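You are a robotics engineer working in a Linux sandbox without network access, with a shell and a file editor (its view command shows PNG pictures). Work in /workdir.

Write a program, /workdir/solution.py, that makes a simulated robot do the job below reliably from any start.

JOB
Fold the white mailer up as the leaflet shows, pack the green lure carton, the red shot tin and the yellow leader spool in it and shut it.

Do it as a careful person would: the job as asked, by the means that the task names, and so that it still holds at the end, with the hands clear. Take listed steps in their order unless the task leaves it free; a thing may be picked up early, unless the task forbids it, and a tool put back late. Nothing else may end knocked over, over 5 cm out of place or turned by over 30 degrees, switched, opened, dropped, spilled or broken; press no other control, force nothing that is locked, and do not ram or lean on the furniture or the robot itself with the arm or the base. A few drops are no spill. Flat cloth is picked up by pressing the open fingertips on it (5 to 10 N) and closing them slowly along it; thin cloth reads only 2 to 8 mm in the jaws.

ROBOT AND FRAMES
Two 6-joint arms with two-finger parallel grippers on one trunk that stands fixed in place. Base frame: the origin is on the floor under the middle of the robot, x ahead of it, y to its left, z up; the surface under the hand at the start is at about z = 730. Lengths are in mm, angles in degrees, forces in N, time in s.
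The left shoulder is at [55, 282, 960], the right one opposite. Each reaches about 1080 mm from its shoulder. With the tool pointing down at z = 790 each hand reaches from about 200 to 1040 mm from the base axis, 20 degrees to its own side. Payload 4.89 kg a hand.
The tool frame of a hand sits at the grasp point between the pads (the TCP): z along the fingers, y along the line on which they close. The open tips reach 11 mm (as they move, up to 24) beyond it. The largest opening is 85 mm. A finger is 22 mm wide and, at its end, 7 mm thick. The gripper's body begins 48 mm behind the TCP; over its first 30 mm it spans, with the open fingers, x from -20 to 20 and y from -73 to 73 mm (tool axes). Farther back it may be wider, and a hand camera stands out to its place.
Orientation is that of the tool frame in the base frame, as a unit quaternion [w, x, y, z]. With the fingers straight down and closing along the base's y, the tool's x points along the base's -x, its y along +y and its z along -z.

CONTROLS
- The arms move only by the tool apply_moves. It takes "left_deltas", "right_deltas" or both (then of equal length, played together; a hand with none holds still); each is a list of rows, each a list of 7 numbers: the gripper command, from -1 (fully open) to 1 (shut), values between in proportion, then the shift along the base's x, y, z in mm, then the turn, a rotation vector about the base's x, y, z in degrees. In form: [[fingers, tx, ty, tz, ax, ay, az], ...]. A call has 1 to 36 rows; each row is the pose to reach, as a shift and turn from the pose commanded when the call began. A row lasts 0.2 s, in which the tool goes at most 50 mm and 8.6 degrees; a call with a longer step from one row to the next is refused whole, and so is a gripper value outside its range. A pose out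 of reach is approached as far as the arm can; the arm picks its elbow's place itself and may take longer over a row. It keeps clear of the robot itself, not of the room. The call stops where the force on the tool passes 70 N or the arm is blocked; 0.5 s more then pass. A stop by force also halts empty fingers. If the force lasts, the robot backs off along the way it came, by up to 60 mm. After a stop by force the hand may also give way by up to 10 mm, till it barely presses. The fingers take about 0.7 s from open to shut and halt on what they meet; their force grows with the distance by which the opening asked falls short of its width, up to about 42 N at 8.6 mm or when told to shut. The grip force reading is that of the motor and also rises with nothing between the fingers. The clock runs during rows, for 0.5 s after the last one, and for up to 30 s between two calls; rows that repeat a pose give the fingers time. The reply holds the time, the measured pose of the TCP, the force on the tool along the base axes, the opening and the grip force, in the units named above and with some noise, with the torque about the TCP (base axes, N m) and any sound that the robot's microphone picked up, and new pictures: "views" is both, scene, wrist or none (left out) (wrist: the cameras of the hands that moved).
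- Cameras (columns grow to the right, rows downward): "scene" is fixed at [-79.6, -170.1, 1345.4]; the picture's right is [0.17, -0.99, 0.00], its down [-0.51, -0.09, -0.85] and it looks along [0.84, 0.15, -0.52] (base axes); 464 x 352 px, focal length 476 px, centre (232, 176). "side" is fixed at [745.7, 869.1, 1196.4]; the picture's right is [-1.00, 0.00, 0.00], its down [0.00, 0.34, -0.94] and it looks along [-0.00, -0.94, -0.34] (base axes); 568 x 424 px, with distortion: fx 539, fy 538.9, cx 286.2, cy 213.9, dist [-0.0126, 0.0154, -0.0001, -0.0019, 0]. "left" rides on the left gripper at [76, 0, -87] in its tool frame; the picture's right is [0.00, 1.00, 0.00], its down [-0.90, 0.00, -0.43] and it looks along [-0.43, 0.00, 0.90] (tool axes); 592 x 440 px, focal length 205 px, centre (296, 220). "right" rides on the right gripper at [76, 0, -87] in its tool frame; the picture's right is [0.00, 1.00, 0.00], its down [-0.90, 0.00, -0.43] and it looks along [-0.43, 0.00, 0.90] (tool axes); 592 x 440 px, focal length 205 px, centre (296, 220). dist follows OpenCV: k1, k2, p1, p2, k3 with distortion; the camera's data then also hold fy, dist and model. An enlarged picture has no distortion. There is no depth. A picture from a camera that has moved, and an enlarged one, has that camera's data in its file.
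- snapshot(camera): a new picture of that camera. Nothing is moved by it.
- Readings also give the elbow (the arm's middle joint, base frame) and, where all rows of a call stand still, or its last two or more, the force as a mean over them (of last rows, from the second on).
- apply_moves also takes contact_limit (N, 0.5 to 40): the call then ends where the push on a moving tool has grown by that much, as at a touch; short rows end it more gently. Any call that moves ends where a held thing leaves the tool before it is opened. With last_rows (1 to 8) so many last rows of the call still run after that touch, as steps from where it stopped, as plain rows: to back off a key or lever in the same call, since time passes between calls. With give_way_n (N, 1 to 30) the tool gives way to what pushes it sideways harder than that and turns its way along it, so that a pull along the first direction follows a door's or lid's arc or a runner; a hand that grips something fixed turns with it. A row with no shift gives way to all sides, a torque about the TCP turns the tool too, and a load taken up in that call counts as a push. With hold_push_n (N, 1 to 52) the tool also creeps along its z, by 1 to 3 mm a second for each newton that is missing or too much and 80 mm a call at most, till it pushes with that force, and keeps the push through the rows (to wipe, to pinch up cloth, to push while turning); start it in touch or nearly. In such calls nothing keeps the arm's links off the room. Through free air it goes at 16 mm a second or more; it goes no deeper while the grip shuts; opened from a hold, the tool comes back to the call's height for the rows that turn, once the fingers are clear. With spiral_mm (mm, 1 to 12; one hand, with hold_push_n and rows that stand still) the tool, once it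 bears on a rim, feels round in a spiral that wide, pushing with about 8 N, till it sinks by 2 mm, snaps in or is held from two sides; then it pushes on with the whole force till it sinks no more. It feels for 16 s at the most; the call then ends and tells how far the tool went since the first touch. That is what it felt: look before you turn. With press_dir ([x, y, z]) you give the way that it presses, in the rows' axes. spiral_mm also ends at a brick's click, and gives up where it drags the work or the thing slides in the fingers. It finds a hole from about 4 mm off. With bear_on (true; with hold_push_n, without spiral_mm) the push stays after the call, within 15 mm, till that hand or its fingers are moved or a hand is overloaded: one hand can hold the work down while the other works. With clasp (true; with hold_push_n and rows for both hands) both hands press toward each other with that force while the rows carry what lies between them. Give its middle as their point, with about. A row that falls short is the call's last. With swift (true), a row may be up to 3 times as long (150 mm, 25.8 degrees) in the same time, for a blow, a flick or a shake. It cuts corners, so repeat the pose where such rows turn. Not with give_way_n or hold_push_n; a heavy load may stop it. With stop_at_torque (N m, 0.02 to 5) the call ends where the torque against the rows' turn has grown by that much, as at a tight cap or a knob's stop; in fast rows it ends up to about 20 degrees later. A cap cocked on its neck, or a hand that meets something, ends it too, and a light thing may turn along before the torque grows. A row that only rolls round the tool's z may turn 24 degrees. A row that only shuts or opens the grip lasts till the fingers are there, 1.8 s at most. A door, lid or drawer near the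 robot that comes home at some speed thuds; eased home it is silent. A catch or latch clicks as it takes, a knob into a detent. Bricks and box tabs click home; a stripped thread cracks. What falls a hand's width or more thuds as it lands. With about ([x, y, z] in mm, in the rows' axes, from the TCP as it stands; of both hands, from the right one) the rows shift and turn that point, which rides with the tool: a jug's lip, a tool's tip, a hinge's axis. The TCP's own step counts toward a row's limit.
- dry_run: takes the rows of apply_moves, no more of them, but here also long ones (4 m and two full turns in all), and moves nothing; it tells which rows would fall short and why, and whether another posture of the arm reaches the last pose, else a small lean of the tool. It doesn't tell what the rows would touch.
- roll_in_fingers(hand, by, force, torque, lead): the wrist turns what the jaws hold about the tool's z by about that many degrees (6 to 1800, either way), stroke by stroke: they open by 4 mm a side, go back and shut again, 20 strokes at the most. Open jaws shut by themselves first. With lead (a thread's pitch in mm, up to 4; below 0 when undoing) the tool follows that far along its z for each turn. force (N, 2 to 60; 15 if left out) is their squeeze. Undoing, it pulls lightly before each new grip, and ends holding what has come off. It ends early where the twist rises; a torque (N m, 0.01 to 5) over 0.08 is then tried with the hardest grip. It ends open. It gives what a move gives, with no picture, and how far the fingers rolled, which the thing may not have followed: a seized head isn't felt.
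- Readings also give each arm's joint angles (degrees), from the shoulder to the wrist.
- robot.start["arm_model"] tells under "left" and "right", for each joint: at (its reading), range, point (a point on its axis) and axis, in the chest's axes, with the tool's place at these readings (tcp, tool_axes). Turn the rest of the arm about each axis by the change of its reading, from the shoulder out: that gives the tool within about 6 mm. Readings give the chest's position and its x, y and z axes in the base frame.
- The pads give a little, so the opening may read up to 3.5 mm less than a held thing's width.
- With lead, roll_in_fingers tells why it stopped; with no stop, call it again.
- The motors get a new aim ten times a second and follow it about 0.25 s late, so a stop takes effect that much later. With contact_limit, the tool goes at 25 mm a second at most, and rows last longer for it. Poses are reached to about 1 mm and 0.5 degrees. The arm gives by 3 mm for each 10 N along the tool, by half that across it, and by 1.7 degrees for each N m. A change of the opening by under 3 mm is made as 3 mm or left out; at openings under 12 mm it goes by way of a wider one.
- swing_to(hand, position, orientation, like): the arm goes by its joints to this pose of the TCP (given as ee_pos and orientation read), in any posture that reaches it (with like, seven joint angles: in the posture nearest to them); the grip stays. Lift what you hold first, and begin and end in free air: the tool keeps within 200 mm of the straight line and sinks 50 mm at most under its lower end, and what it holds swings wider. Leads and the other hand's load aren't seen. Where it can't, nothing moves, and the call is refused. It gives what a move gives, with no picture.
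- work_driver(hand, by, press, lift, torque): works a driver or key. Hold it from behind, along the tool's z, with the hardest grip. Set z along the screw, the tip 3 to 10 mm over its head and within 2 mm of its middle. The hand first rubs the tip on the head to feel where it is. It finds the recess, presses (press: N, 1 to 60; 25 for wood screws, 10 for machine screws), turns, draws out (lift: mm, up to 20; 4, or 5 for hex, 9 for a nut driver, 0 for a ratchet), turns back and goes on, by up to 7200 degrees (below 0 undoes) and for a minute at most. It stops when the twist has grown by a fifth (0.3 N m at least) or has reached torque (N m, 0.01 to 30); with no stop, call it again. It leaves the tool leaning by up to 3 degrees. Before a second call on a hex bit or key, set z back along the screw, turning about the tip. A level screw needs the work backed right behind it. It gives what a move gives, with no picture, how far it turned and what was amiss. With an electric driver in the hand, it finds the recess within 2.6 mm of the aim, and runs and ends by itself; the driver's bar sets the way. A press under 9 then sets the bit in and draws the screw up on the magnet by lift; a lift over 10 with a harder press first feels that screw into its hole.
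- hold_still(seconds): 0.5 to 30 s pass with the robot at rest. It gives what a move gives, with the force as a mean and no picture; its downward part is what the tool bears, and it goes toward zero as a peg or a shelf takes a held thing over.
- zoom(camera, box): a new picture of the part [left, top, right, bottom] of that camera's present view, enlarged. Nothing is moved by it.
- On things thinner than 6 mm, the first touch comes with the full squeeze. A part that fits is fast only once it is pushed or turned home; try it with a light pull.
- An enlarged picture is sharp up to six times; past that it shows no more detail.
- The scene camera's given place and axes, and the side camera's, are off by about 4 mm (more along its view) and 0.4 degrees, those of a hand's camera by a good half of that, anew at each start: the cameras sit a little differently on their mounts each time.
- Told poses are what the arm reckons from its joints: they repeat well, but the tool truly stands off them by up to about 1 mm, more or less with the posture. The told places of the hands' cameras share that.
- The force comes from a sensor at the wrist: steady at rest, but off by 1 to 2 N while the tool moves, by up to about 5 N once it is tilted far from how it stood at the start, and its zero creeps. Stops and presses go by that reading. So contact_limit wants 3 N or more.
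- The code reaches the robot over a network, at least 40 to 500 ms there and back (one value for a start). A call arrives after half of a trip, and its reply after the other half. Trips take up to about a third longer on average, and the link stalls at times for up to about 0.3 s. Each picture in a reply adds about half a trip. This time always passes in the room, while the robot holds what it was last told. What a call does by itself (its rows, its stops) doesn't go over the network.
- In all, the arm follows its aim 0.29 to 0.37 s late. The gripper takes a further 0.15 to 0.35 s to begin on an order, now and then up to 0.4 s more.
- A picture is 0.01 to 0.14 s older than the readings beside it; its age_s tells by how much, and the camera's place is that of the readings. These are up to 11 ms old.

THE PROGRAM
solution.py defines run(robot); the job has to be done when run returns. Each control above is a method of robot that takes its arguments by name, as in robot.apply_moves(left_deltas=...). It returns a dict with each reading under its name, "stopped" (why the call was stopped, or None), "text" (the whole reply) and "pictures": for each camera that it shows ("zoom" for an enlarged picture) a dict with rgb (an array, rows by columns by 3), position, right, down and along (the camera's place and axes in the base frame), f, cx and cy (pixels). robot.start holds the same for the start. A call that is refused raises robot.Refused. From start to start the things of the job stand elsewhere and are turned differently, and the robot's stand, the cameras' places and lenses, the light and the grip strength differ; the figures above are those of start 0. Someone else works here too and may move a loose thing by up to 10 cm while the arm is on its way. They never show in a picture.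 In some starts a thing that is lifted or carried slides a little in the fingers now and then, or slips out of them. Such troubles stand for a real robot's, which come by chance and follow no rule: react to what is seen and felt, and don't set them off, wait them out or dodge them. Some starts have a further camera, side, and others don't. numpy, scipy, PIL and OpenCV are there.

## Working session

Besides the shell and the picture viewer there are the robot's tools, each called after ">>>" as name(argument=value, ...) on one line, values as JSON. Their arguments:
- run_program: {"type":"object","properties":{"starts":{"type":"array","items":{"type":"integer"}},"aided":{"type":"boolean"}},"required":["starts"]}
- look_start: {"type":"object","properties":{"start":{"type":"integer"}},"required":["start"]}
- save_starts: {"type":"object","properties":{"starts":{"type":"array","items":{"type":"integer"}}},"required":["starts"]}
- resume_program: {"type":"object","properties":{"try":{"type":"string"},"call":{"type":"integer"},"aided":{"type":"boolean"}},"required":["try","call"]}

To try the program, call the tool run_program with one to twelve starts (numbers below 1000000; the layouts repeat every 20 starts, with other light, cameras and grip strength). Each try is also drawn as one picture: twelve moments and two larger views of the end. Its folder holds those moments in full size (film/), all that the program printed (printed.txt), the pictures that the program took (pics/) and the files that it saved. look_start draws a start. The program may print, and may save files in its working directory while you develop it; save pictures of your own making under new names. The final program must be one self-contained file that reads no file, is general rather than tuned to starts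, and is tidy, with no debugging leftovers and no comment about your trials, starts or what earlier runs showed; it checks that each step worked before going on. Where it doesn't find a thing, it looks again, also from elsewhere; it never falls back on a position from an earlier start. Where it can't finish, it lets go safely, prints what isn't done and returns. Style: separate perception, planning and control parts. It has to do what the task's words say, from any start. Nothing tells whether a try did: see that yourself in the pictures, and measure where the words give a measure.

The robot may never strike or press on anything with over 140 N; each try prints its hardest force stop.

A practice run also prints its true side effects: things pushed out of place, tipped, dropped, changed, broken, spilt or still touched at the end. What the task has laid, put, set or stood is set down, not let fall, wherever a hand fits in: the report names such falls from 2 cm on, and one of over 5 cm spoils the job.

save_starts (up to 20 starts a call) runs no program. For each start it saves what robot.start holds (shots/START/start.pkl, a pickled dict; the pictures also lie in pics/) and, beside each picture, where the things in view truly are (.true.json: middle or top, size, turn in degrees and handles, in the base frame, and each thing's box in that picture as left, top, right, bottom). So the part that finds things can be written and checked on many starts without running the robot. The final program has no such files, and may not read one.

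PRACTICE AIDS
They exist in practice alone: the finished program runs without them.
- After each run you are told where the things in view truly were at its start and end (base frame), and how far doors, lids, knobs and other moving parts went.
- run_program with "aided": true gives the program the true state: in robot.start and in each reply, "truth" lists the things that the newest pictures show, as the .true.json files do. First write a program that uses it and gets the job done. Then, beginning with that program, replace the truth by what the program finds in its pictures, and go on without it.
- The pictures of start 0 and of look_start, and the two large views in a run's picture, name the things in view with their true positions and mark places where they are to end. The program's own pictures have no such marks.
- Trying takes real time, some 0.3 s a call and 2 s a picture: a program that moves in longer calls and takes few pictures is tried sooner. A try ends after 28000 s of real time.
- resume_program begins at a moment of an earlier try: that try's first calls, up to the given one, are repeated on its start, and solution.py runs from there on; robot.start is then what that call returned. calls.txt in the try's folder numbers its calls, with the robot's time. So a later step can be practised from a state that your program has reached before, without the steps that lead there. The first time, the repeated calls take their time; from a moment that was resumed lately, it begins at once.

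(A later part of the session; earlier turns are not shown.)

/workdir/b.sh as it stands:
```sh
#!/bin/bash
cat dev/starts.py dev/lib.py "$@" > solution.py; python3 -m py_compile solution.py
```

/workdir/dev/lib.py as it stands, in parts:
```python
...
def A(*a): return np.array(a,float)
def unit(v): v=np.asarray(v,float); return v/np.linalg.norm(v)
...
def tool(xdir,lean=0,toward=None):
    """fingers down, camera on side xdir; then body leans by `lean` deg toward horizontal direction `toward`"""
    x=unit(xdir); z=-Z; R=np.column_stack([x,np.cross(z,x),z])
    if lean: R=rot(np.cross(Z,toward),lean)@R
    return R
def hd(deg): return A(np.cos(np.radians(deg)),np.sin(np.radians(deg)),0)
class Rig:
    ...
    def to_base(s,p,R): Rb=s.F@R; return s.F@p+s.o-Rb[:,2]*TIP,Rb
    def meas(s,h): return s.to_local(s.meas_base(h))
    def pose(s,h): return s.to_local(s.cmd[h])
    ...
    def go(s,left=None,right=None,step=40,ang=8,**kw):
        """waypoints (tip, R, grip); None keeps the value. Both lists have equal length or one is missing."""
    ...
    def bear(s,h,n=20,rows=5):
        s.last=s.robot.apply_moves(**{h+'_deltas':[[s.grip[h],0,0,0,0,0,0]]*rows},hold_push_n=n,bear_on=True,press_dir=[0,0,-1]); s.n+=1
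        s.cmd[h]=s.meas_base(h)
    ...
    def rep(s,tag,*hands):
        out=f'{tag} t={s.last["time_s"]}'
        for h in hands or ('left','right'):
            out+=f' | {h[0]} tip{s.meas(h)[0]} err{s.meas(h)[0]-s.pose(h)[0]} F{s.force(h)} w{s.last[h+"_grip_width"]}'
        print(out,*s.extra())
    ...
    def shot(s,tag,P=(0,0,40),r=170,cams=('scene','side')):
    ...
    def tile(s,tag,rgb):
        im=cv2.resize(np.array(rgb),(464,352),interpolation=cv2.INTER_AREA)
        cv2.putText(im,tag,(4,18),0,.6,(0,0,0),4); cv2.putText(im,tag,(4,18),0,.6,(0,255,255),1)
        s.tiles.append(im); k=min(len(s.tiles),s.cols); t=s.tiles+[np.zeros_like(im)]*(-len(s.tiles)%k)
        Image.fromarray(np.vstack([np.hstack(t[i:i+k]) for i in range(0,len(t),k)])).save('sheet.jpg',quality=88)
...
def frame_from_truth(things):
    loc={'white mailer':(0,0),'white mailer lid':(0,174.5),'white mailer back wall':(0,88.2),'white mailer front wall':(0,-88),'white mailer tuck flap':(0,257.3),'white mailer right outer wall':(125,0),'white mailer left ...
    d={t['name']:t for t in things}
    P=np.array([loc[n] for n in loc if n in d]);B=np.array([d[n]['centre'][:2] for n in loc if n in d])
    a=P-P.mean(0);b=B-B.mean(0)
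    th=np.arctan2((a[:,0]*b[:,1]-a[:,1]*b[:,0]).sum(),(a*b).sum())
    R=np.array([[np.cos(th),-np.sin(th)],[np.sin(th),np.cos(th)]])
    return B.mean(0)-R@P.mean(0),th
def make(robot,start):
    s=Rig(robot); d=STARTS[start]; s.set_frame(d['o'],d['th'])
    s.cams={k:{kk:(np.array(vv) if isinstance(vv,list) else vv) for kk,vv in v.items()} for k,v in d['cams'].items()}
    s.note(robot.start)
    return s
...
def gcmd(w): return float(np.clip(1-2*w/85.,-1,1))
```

```bash
cd /workdir; cat > dev/e1.py <<'E'
def run(robot):
    s=make(robot,6)
    RH=tool(hd(0),35,hd(50))
    s.go(left=((0,-135,120),tool(hd(-90)),1),right=((55,40,120),RH,1))
    s.go(right=((55,40,12),))
    s.bear('right',40,8)
    E=-119.4; H=-56.4
    def fw(): return s.truth['white mailer front wall'][0]['now']
    R=tool(hd(180),5,-Y); d=R@(A(0,0,-13)+42.5*tool(hd(180)).T@-Y); z0=-1; pre=6
    s.go(left=(A(-30,E-8,30)-d,R,-1))
    s.go(left=[(A(-30,E-8,8)-d,)])
    s.go(left=(A(-30,E-4,z0)-d,),step=2)
    s.go(left=[(A(-30,H-(63-pre)*np.cos(np.radians(a)),z0+(63-pre)*np.sin(np.radians(a)))-d,) for a in (0,0,3,6,10,15,20,30,40,50)],step=3)
    V=dict(P=(-10,-70,30),r=90,cams=('side',))
    s.rep('50','left'); s.shot('50',**V)
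    s.go(left=(s.pose('left')[0]-Y*25,),step=8); s.shot('rel',**V)
    if fw()<15: return
    d=11*Y
    s.go(left=[(s.pose('left')[0]+Z*60,),(A(-30,E-15,80)-d,tool(hd(-90)),1)]); s.go(left=(A(-30,E-15,10)-d,))
    s.go(left=[(A(-30,H-25,25)-d,),(A(-30,H-1,35)-d,)],step=4); s.rep('90','left'); s.shot('90',**V)
    s.go(left=(A(-30,E,35)-d,),step=8); s.shot('rel',**V)
    robot.hold_still(seconds=10); s.shot('rel10',**V)
    for a in (110,130,150,170):
        q=A(-30,H-45*np.cos(np.radians(a))-2*np.sin(np.radians(a)),2+45*np.sin(np.radians(a))-2*np.cos(np.radians(a)))
        s.go(left=[(A(-30,E,25)-d,),(A(-30,H-25,35)-d,),(A(-30,H,45)-d,),(q-d,),(q-d,)],step=8); s.rep(str(a),'left'); s.shot(str(a),**V)
        s.go(left=[(A(-30,H,50)-d,),(A(-30,E,50)-d,)],step=8); s.shot('rel',**V)
    robot.hold_still(seconds=20); s.shot('rel20',**V)
E
./b.sh dev/e1.py
```

```text
(no output)
```

>>> run_program(starts=[6], aided=true)

```text
start 6: the program ran to its end; ended at 113 s after 36 calls; force stops 0; side effects: order box is still touched; picture: runs/012_start6/film.png
truly, at the start (base frame, mm): white mailer middle [536.0, -49.0, 731.0], turned -147.0 degrees; green lure carton middle [803.0, 215.0, 738.0], turned -46.0 degrees; white mailer inside top [538.0, -52.0, 733.0], turned -147.0 degrees; red shot tin middle [685.0, 237.0, 738.0], turned -153.0 degrees; yellow leader spool middle [613.0, 178.0, 738.0], turned 153.0 degrees; white mailer lid middle [631.0, -195.0, 731.0], turned to -0.0 degrees (shut 90.0, open 0.0); white mailer right lid wing middle [543.0, -253.0, 731.0], turned to 0.0 degrees (shut 90.0, open 0.0); white mailer back wall middle [584.0, -123.0, 731.0], turned to -0.0 degrees (shut 90.0, open 0.0); white mailer right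 back ear middle [487.0, -184.0, 731.0], turned to 0.0 degrees (shut 90.0, open 0.0); white mailer tuck flap middle [677.0, -265.0, 731.0], turned to -0.0 degrees (shut 90.0, open 0.0); white mailer left lid wing middle [720.0, -138.0, 731.0], turned to 0.0 degrees (shut 90.0, open 0.0); white mailer right outer wall middle [431.0, -117.0, 731.0], turned to -0.0 degrees (shut 90.0, open 0.0); white mailer left back ear middle [680.0, -59.0, 731.0], turned to 0.0 degrees (shut 90.0, open 0.0); white mailer right wall top middle [402.0, -136.0, 731.0], turned to 0.0 degrees (shut 90.0, open 0.0); white mailer right inner wall middle [374.0, -155.0, 731.0], turned to 0.0 degrees (shut 90.0, open 0.0); white mailer left outer wall middle [641.0, 19.0, 731.0], turned to -0.0 degrees (shut 90.0, open 0.0)
truly, at the end (base frame, mm): white mailer middle [545.0, -54.0, 731.0], turned -152.0 degrees; green lure carton middle [803.0, 215.0, 738.0], turned -46.0 degrees; white mailer inside top [547.0, -58.0, 733.0], turned -152.0 degrees; red shot tin middle [685.0, 237.0, 738.0], turned -153.0 degrees; yellow leader spool middle [613.0, 178.0, 738.0], turned 153.0 degrees; white mailer right back ear middle [484.0, -185.0, 732.0], turned to 0.1 degrees (shut 90.0, open 0.0); white mailer back wall middle [586.0, -132.0, 732.0], turned to 0.2 degrees (shut 90.0, open 0.0); white mailer right outer wall middle [434.0, -113.0, 732.0], turned to 0.1 degrees (shut 90.0, open 0.0); white mailer front wall middle [517.0, -1.0, 763.0], turned to 83.8 degrees (shut 90.0, open 0.0); white mailer right wall top middle [404.0, -129.0, 732.0], turned to -0.0 degrees (shut 90.0, open 0.0); white mailer left front ear middle [611.0, 61.0, 760.0], turned to -24.8 degrees (shut 90.0, open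 0.0); white mailer right front ear middle [412.0, -45.0, 760.0], turned to -24.8 degrees (shut 90.0, open 0.0); white mailer right lid wing middle [534.0, -258.0, 732.0], turned to -0.0 degrees (shut 90.0, open 0.0); white mailer lid middle [627.0, -208.0, 732.0], turned to -0.2 degrees (shut 90.0, open 0.0); white mailer right inner wall middle [373.0, -145.0, 732.0], turned to -0.0 degrees (shut 90.0, open 0.0); white mailer left back ear middle [687.0, -77.0, 732.0], turned to 0.0 degrees (shut 90.0, open 0.0)
truly, parts that move: white mailer lid turns from 90 (shut) to 0 (open) degrees: -0 at the start, -0.2 to -0 on the way, -0.2 at the end; white mailer right lid wing turns from 90 (shut) to 0 (open) degrees: 0 at the start, 0 to 0 on the way, -0 at the end; white mailer back wall turns from 90 (shut) to 0 (open) degrees: -0 at the start, -0 to 0.2 on the way, 0.2 at the end; white mailer right back ear turns from 90 (shut) to 0 (open) degrees: 0 at the start, 0 to 0.1 on the way, 0.1 at the end; white mailer tuck flap turns from 90 (shut) to 0 (open) degrees: -0 at the start, -0 to -0 on the way, -0 at the end; white mailer left lid wing turns from 90 (shut) to 0 (open) degrees: 0 at the start, 0 to 0 on the way, 0 at the end; white mailer right outer wall turns from 90 (shut) to 0 (open) degrees: -0 at the start, -0 to 0.2 on the way, 0.1 at the end; white mailer left back ear turns from 90 (shut) to 0 (open) degrees: 0 at the start, 0 to 0 on the way, 0 at the end
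50 t=20.1 | l tip[-31.5 -52.6  35.9] err[-1.5 -3.1  2.4] F[ -5.2 -10.9   6.2] w85.5
    50 M[-0.9  1.9  1. ] yaw-1 tilt0 FW=47
    rel M[-0.9  1.9  1. ] yaw-1 tilt0 FW=20
90 t=34.3 | l tip[-29.1 -69.2  34.9] err[ 0.9 -0.8 -0.1] F[ 0.9 -3.2 -0.7] w0.0
    90 M[-2.1  7.4  1. ] yaw-3 tilt0 FW=82
    rel M[-2.1  7.4  1. ] yaw-3 tilt0 FW=42
    rel10 M[-2.7  6.6  1. ] yaw-3 tilt0 FW=42
110 t=54.4 | l tip[-29.2 -55.4  45.3] err[ 0.8 -1.5  0.3] F[ 0.8 -5.3  0.4] w0.0
    110 M[-2.7  6.6  1. ] yaw-3 tilt0 FW=97
    rel M[-2.7  6.6  1. ] yaw-3 tilt0 FW=51
130 t=64.0 | l tip[-29.6 -40.7  38.3] err[ 0.4 -0.7  0.5] F[ 1.4 -5.5  1.4] w0.0
    130 M[-2.7  6.6  1. ] yaw-3 tilt0 FW=118
    rel M[-2.7  6.6  1. ] yaw-3 tilt0 FW=63
150 t=74.3 | l tip[-29.3 -31.9  27.4] err[ 0.7 -2.4  1.2] F[  1.  -10.9   3.6] w0.0
    150 M[-3.5  7.1  1. ] yaw-4 tilt0 FW=138 LFE=-6 RFE=-6
    rel M[-3.5  7.1  1. ] yaw-4 tilt0 FW=74 LFE=-1 RFE=-1
  SHORT left 9.1 []
170 t=85.1 | l tip[-30.1 -28.2  19.7] err[-0.1 -4.7  7.9] F[  0.3 -20.   20.4] w0.0
    170 M[-4.1  9.9  1. ] yaw-5 tilt0 FW=150 LFE=-38 RFE=-38
    rel M[-4.1  9.9  1. ] yaw-5 tilt0 FW=84 LFE=-25 RFE=-25
    rel20 M[-4.6  9.1  1. ] yaw-5 tilt0 FW=84 LFE=-25 RFE=-25
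```

```bash
cd /workdir
cat > dev/e1.py <<'E'
def run(robot):
    s=make(robot,6)
    c=s.cams['side']; v=s.F.T@(c['position']-s.o); v[2]=0; v=unit(v)
    for w in (0,42,85):
        s.go(left=(A(-100,-150,380),tool(-v),gcmd(w)),right=(A(150,150,300),None,-1),step=45)
        s.go(left=[(A(-100,-150,380.01),)]*2)
        s.shot(str(w),(-100,-150,470),135,cams=('side',))
        json.dump({'tip':s.to_base(*s.meas('left'))[0].tolist(),'q':s.last['left_orientation'],'w':s.last['left_grip_width']},open(f'g{w}.json','w'))
    s.go(left=(A(-100,-150,380),tool(np.cross(Z,v)),gcmd(42)))
    s.shot('s',(-100,-150,470),135,cams=('side',))
    json.dump({'tip':s.to_base(*s.meas('left'))[0].tolist(),'q':s.last['left_orientation'],'w':s.last['left_grip_width']},open(f'gs.json','w'))
    r=robot.snapshot(camera='right'); s.tile('r',r['pictures']['right']['rgb'])
    s.go(right=(A(50,250,300),tool(hd(-90)),-1),step=45,views='wrist'); s.tile('r',s.last['pictures']['right']['rgb'])
E
./b.sh dev/e1.py
```

```text
(no output)
```

>>> run_program(starts=[6], aided=true)

```text
start 6: the program ran to its end; ended at 22 s after 13 calls; force stops 0; side effects: none; picture: runs/013_start6/film.png
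truly, at the start (base frame, mm): white mailer middle [536.0, -49.0, 731.0], turned -147.0 degrees; green lure carton middle [803.0, 215.0, 738.0], turned -46.0 degrees; white mailer inside top [538.0, -52.0, 733.0], turned -147.0 degrees; red shot tin middle [685.0, 237.0, 738.0], turned -153.0 degrees; yellow leader spool middle [613.0, 178.0, 738.0], turned 153.0 degrees; white mailer lid middle [631.0, -195.0, 731.0], turned to -0.0 degrees (shut 90.0, open 0.0); white mailer right lid wing middle [543.0, -253.0, 731.0], turned to 0.0 degrees (shut 90.0, open 0.0); white mailer back wall middle [584.0, -123.0, 731.0], turned to -0.0 degrees (shut 90.0, open 0.0); white mailer right back ear middle [487.0, -184.0, 731.0], turned to 0.0 degrees (shut 90.0, open 0.0); white mailer tuck flap middle [677.0, -265.0, 731.0], turned to -0.0 degrees (shut 90.0, open 0.0); white mailer left lid wing middle [720.0, -138.0, 731.0], turned to 0.0 degrees (shut 90.0, open 0.0); white mailer right outer wall middle [431.0, -117.0, 731.0], turned to -0.0 degrees (shut 90.0, open 0.0); white mailer left back ear middle [680.0, -59.0, 731.0], turned to 0.0 degrees (shut 90.0, open 0.0); white mailer right wall top middle [402.0, -136.0, 731.0], turned to 0.0 degrees (shut 90.0, open 0.0); white mailer right inner wall middle [374.0, -155.0, 731.0], turned to 0.0 degrees (shut 90.0, open 0.0); white mailer left outer wall middle [641.0, 19.0, 731.0], turned to -0.0 degrees (shut 90.0, open 0.0)
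truly, at the end (base frame, mm): white mailer middle [536.0, -49.0, 731.0], turned -147.0 degrees; green lure carton middle [803.0, 215.0, 738.0], turned -46.0 degrees; white mailer inside top [538.0, -52.0, 733.0], turned -147.0 degrees; red shot tin middle [685.0, 237.0, 738.0], turned -153.0 degrees; yellow leader spool middle [613.0, 178.0, 738.0], turned 153.0 degrees; white mailer tuck flap middle [677.0, -265.0, 731.0], turned to -0.0 degrees (shut 90.0, open 0.0); white mailer lid middle [631.0, -195.0, 731.0], turned to -0.0 degrees (shut 90.0, open 0.0); white mailer right lid wing middle [543.0, -253.0, 731.0], turned to 0.0 degrees (shut 90.0, open 0.0); white mailer back wall middle [584.0, -123.0, 731.0], turned to -0.0 degrees (shut 90.0, open 0.0); white mailer left lid wing middle [720.0, -138.0, 731.0], turned to 0.0 degrees (shut 90.0, open 0.0); white mailer right back ear middle [487.0, -184.0, 731.0], turned to 0.0 degrees (shut 90.0, open 0.0); white mailer left back ear middle [680.0, -59.0, 731.0], turned to 0.0 degrees (shut 90.0, open 0.0); white mailer left front ear middle [585.0, 86.0, 731.0], turned to -0.0 degrees (shut 90.0, open 0.0); white mailer right outer wall middle [431.0, -117.0, 731.0], turned to -0.0 degrees (shut 90.0, open 0.0); white mailer front wall middle [488.0, 24.0, 731.0], turned to 0.0 degrees (shut 90.0, open 0.0); white mailer right wall top middle [402.0, -136.0, 731.0], turned to 0.0 degrees (shut 90.0, open 0.0)
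truly, parts that move: white mailer lid turns from 90 (shut) to 0 (open) degrees: -0 at the start, -0 to -0 on the way, -0 at the end; white mailer right lid wing turns from 90 (shut) to 0 (open) degrees: 0 at the start, 0 to 0 on the way, 0 at the end; white mailer back wall turns from 90 (shut) to 0 (open) degrees: -0 at the start, -0 to -0 on the way, -0 at the end; white mailer right back ear turns from 90 (shut) to 0 (open) degrees: 0 at the start, 0 to 0 on the way, 0 at the end; white mailer tuck flap turns from 90 (shut) to 0 (open) degrees: -0 at the start, -0 to -0 on the way, -0 at the end; white mailer left lid wing turns from 90 (shut) to 0 (open) degrees: 0 at the start, 0 to 0 on the way, 0 at the end; white mailer right outer wall turns from 90 (shut) to 0 (open) degrees: -0 at the start, -0 to -0 on the way, -0 at the end; white mailer left back ear turns from 90 (shut) to 0 (open) degrees: 0 at the start, 0 to 0 on the way, 0 at the end
    0 M[ 0.2 -0.   1. ] yaw-0 tilt0
    42 M[ 0.2 -0.   1. ] yaw-0 tilt0
    85 M[ 0.2 -0.   1. ] yaw-0 tilt0
    s M[ 0.2 -0.   1. ] yaw-0 tilt0
```

```bash
cd /workdir && ls -la && cat dev/lib.py && cat b.sh && ls dev tmp runs
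```

```text
total 64
drwxr-xr-x  9 agent agent  4096 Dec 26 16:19 .
drwxr-xr-x 22 root  root   4096 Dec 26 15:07 ..
drwxr-xr-x  2 agent agent  4096 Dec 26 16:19 __pycache__
-rwxr-xr-x  1 agent agent    95 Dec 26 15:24 b.sh
drwxr-xr-x  2 agent agent  4096 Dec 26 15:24 dev
drwxr-xr-x  2 agent agent  4096 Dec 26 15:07 pics
drwxr-xr-x 14 agent agent  4096 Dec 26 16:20 runs
drwxr-xr-x 22 agent agent  4096 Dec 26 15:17 shots
-rw-r--r--  1 agent agent 18296 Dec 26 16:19 solution.py
drwxr-xr-x  3 agent agent  4096 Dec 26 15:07 start0
drwxr-xr-x  2 agent agent  4096 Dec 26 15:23 tmp
import numpy as np, cv2, json
from scipy.spatial.transform import Rotation as Rot
from PIL import Image
np.set_printoptions(precision=1, suppress=True, linewidth=200)
def A(*a): return np.array(a,float)
def unit(v): v=np.asarray(v,float); return v/np.linalg.norm(v)
def rot(axis,deg): return Rot.from_rotvec(unit(axis)*np.radians(deg)).as_matrix()
def quat2R(q): return Rot.from_quat([q[1],q[2],q[3],q[0]]).as_matrix()
X,Y,Z=np.eye(3)
TIP=24.0
def tool(xdir,lean=0,toward=None):
    """fingers down, camera on side xdir; then body leans by `lean` deg toward horizontal direction `toward`"""
    x=unit(xdir); z=-Z; R=np.column_stack([x,np.cross(z,x),z])
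    if lean: R=rot(np.cross(Z,toward),lean)@R
    return R
def hd(deg): return A(np.cos(np.radians(deg)),np.sin(np.radians(deg)),0)
class Rig:
    def __init__(s,robot):
        s.robot=robot; s.last=robot.start; s.cmd={}; s.grip={}; s.n=0; s.tiles=[]
        for h in ('left','right'):
            s.cmd[h]=s.meas_base(h); s.grip[h]=float(np.clip(1-2*robot.start[h+'_grip_width']/85,-1,1))
            if s.grip[h]>0.9: s.grip[h]=1.
        s.o=np.zeros(3); s.F=np.eye(3)
    def set_frame(s,o,th): s.o=np.array([o[0],o[1],730.]); s.F=rot(Z,np.degrees(th))
    def meas_base(s,h): return np.array(s.last[h+'_ee_pos'],float),quat2R(s.last[h+'_orientation'])
    def to_local(s,pr): p,R=pr; return s.F.T@(p+R[:,2]*TIP-s.o), s.F.T@R
    def to_base(s,p,R): Rb=s.F@R; return s.F@p+s.o-Rb[:,2]*TIP,Rb
    def meas(s,h): return s.to_local(s.meas_base(h))
    def pose(s,h): return s.to_local(s.cmd[h])
    def force(s,h): return s.F.T@np.array(s.last[h+'_wrist_force'])
    def go(s,left=None,right=None,step=40,ang=8,**kw):
        """waypoints (tip, R, grip); None keeps the value. Both lists have equal length or one is missing."""
        ways={h:w for h,w in (('left',left),('right',right)) if w is not None}
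        ways={h:([w] if isinstance(w,tuple) else list(w)) for h,w in ways.items()}
        n=max(len(w) for w in ways.values())
        cur={h:(*s.pose(h),s.grip[h]) for h in ways}; rows={h:[] for h in ways}
        for i in range(n):
            nxt={};k=1
            for h,w in ways.items():
                t=list(w[min(i,len(w)-1)]); t+= [None]*(3-len(t))
                t=[c if v is None else v for v,c in zip(t,cur[h])]; t[0]=np.array(t[0],float); nxt[h]=t
                rv=Rot.from_matrix(t[1]@cur[h][1].T).as_rotvec()
                d=np.linalg.norm(t[0]-cur[h][0])+TIP*np.linalg.norm(rv)*.3
                k=max(k,int(np.ceil(d/step-1e-6)),int(np.ceil(np.degrees(np.linalg.norm(rv))/ang-1e-6)))
            for h,t in nxt.items():
                rv=Rot.from_matrix(t[1]@cur[h][1].T).as_rotvec()
                for j in range(1,k+1):
                    f=j/k
                    rows[h].append((*s.to_base(cur[h][0]+(t[0]-cur[h][0])*f,Rot.from_rotvec(rv*f).as_matrix()@cur[h][1]),t[2]))
                cur[h]=t
        N=len(next(iter(rows.values())))
        for a in range(0,N,36):
            args={}
            for h,r in rows.items():
                p0,R0=s.cmd[h]
                args[h+'_deltas']=[[float(g),*map(float,p-p0),*map(float,np.degrees(Rot.from_matrix(R@R0.T).as_rotvec()))] for p,R,g in r[a:a+36]]
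            s.last=s.robot.apply_moves(**args,**kw); s.n+=1
            for h,r in rows.items():
                p,R,g=r[a:a+36][-1]; s.cmd[h]=(p,R); s.grip[h]=g
            if s.last['stopped']:
                pass
                for h in rows: s.cmd[h]=s.meas_base(h)
                return s.last['stopped']
        for h in rows:
            e=np.linalg.norm(s.meas_base(h)[0]-s.cmd[h][0])
            if e>8: print('  SHORT',h,round(e,1),[l for l in s.last['text'].split('\n') if not l.startswith(('left_','right_','chest','time','left joints','right joints','truth'))])
    def bear(s,h,n=20,rows=5):
        s.last=s.robot.apply_moves(**{h+'_deltas':[[s.grip[h],0,0,0,0,0,0]]*rows},hold_push_n=n,bear_on=True,press_dir=[0,0,-1]); s.n+=1
        s.cmd[h]=s.meas_base(h)
    def extra(s): return [l.replace('the force on the tool changed by as much as was asked; the commanded pose now lies on the row\'s line, as far along as the tool got','TOUCH')[:400] for l in s.last['text'].split('\n') if not l.startswith(('left_','right_','chest','time','left joints','right joints','truth'))]
    def rep(s,tag,*hands):
        out=f'{tag} t={s.last["time_s"]}'
        for h in hands or ('left','right'):
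            out+=f' | {h[0]} tip{s.meas(h)[0]} err{s.meas(h)[0]-s.pose(h)[0]} F{s.force(h)} w{s.last[h+"_grip_width"]}'
        print(out,*s.extra())
    def project(s,c,P):
        d=s.F@P+s.o-c['position']; z=d@c['along']
        return c['cx']+c['f']*(d@c['right'])/z, c['cy']+c['f']*(d@c['down'])/z, z
    def shot(s,tag,P=(0,0,40),r=170,cams=('scene','side')):
        for cam in cams:
            c=s.cams[cam]; u,v,z=s.project(c,A(*P)); h,w=c['shape'][:2]
            hw=r*c['f']/z; hh=hw*h/w
            u=min(max(u,hw),w-hw); v=min(max(v,hh),h-hh)
            rep=s.robot.zoom(camera=cam,box=[int(u-hw),int(v-hh),int(u+hw),int(v+hh)]); s.n+=1
            s.tile(tag,rep['pictures']['zoom']['rgb'])
            s.note(rep)
        s.angles(tag)
    def tile(s,tag,rgb):
        im=cv2.resize(np.array(rgb),(464,352),interpolation=cv2.INTER_AREA)
        cv2.putText(im,tag,(4,18),0,.6,(0,0,0),4); cv2.putText(im,tag,(4,18),0,.6,(0,255,255),1)
        s.tiles.append(im); k=min(len(s.tiles),s.cols); t=s.tiles+[np.zeros_like(im)]*(-len(s.tiles)%k)
        Image.fromarray(np.vstack([np.hstack(t[i:i+k]) for i in range(0,len(t),k)])).save('sheet.jpg',quality=88)
    cols=4
    def note(s,rep):
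        if not hasattr(s,'truth'): s.truth={}
        for t in rep.get('truth',[]): s.truth[t['name']]=(t,s.n)
    def angles(s,tag):
        o=[]
        for n,(t,k) in sorted(s.truth.items()):
            if s.n-k>2: continue
            if 'now' in t and abs(t['now'])>0.5: o.append(''.join(w[0] for w in n.split()[2:]).upper()+('id' if n.endswith('lid') else '')+f'={t["now"]:.0f}')
            if n=='white mailer': o.append(f"M{s.F.T@(np.array(t['centre'])-s.o)} yaw{(t['yaw']-np.degrees(np.arctan2(s.F[1,0],s.F[0,0]))+180)%360-180:.0f} tilt{t['tilt']}")
        print('   ',tag,' '.join(o))
def frame_from_truth(things):
    loc={'white mailer':(0,0),'white mailer lid':(0,174.5),'white mailer back wall':(0,88.2),'white mailer front wall':(0,-88),'white mailer tuck flap':(0,257.3),'white mailer right outer wall':(125,0),'white mailer left outer wall':(-125,0),'white mailer right inner wall':(194.2,0),'white mailer left inner wall':(-194.2,0),'white mailer right wall top':(160,0),'white mailer left wall top':(-160,0),'white mailer right back ear':(115,86.6),'white mailer left back ear':(-115,86.6),'white mailer right lid wing':(105.3,174.8),'white mailer left lid wing':(-105.3,174.8)}
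    d={t['name']:t for t in things}
    P=np.array([loc[n] for n in loc if n in d]);B=np.array([d[n]['centre'][:2] for n in loc if n in d])
    a=P-P.mean(0);b=B-B.mean(0)
    th=np.arctan2((a[:,0]*b[:,1]-a[:,1]*b[:,0]).sum(),(a*b).sum())
    R=np.array([[np.cos(th),-np.sin(th)],[np.sin(th),np.cos(th)]])
    return B.mean(0)-R@P.mean(0),th
def make(robot,start):
    s=Rig(robot); d=STARTS[start]; s.set_frame(d['o'],d['th'])
    s.cams={k:{kk:(np.array(vv) if isinstance(vv,list) else vv) for kk,vv in v.items()} for k,v in d['cams'].items()}
    s.note(robot.start)
    return s
def half_open(w): return w/2
def gcmd(w): return float(np.clip(1-2*w/85.,-1,1))
#!/bin/bash
cat dev/starts.py dev/lib.py "$@" > solution.py; python3 -m py_compile solution.py
dev:
e1.py
lib.py
mkstarts.py
starts.py

runs:
002_start5
003_start6
004_start6
005_start6
006_start6
007_start6
008_start6
009_start6
010_start6
011_start6
012_start6
013_start6

tmp:
common.py
o.png
o2.py
o3.py
orthos.png
ov.py
scenes.png
```

View /workdir/runs/013_start6/sheet.jpg

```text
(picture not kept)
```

```bash
cd /workdir && ls runs/013_start6 runs/013_start6/pics && cat dev/e1.py && cat tmp/common.py && cat runs/013_start6/g0.json
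```

```text
runs/013_start6:
calls.txt
film
film.png
g0.json
g42.json
g85.json
gs.json
pics
printed.txt
sheet.jpg
solution.py

runs/013_start6/pics:
000_left.json
000_left.png
000_right.json
000_right.png
000_scene.json
000_scene.png
000_side.json
000_side.png
003_zoom.json
003_zoom.png
007_zoom.json
007_zoom.png
011_zoom.json
011_zoom.png
014_zoom.json
014_zoom.png
015_right.json
015_right.png
016_right.json
016_right.png
def run(robot):
    s=make(robot,6)
    c=s.cams['side']; v=s.F.T@(c['position']-s.o); v[2]=0; v=unit(v)
    for w in (0,42,85):
        s.go(left=(A(-100,-150,380),tool(-v),gcmd(w)),right=(A(150,150,300),None,-1),step=45)
        s.go(left=[(A(-100,-150,380.01),)]*2)
        s.shot(str(w),(-100,-150,470),135,cams=('side',))
        json.dump({'tip':s.to_base(*s.meas('left'))[0].tolist(),'q':s.last['left_orientation'],'w':s.last['left_grip_width']},open(f'g{w}.json','w'))
    s.go(left=(A(-100,-150,380),tool(np.cross(Z,v)),gcmd(42)))
    s.shot('s',(-100,-150,470),135,cams=('side',))
    json.dump({'tip':s.to_base(*s.meas('left'))[0].tolist(),'q':s.last['left_orientation'],'w':s.last['left_grip_width']},open(f'gs.json','w'))
    r=robot.snapshot(camera='right'); s.tile('r',r['pictures']['right']['rgb'])
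    s.go(right=(A(50,250,300),tool(hd(-90)),-1),step=45,views='wrist'); s.tile('r',s.last['pictures']['right']['rgb'])
import pickle, json, numpy as np, cv2
from PIL import Image
def load_pic(path):
    c=json.load(open(path.replace('.png','.json')))
    c={k:(np.array(v) if isinstance(v,list) else v) for k,v in c.items()}
    c['rgb']=np.array(Image.open(path).convert('RGB'))
    return c
def project(c,P):
    d=P-c['position']
    z=d@c['along']; x=d@c['right']/z; y=d@c['down']/z
    if 'dist' in c:
        k1,k2,p1,p2,k3=c['dist']; r2=x*x+y*y; g=1+k1*r2+k2*r2*r2+k3*r2**3
        x,y=x*g+2*p1*x*y+p2*(r2+2*x*x), y*g+p1*(r2+2*y*y)+2*p2*x*y
    u=c['cx']+c['f']*x; v=c['cy']+c.get('fy',c['f'])*y
    u=np.where(z>1,u,-1e4)
    return u,v
def frame_from_truth(things):
    loc={'white mailer':(0,0),'white mailer lid':(0,174.5),'white mailer back wall':(0,88.3),'white mailer front wall':(0,-88.3),'white mailer tuck flap':(0,257.5),'white mailer right outer wall':(125,0),'white mailer left outer wall':(-125,0),'white mailer right inner wall':(194.5,0),'white mailer left inner wall':(-194.5,0),'white mailer right wall top':(160,0),'white mailer left wall top':(-160,0)}
    d={t['name']:t for t in things}
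    A=np.array([loc[n] for n in loc if n in d]);B=np.array([d[n]['centre'][:2] for n in loc if n in d])
    a=A-A.mean(0);b=B-B.mean(0)
    th=np.arctan2((a[:,0]*b[:,1]-a[:,1]*b[:,0]).sum(),(a*b).sum())
    R=np.array([[np.cos(th),-np.sin(th)],[np.sin(th),np.cos(th)]])
    return B.mean(0)-R@A.mean(0),th
def ortho(c,o,th,x0,x1,y0,y1,z,s):
    xs=x0+(np.arange(int((x1-x0)*s))+.5)/s; ys=y1-(np.arange(int((y1-y0)*s))+.5)/s
    X,Y=np.meshgrid(xs,ys)
    P=np.stack([o[0]+X*np.cos(th)-Y*np.sin(th),o[1]+X*np.sin(th)+Y*np.cos(th),np.full_like(X,z)],-1)
    u,v=project(c,P)
    return cv2.remap(c['rgb'],(u-.5).astype(np.float32),(v-.5).astype(np.float32),cv2.INTER_LINEAR)
def all_truth(i):
    d={}
    for cam in ('scene','right','left','side'):
        try:
            for t in json.load(open(f'/workdir/shots/{i}/pics/000_{cam}.true.json'))['things']: d[t['name']]=t
        except Exception as e: pass
    return list(d.values())
{"tip": [538.0, 131.4, 1133.8], "q": [0.001, -0.615, 0.788, 0.0], "w": 0.0}
```

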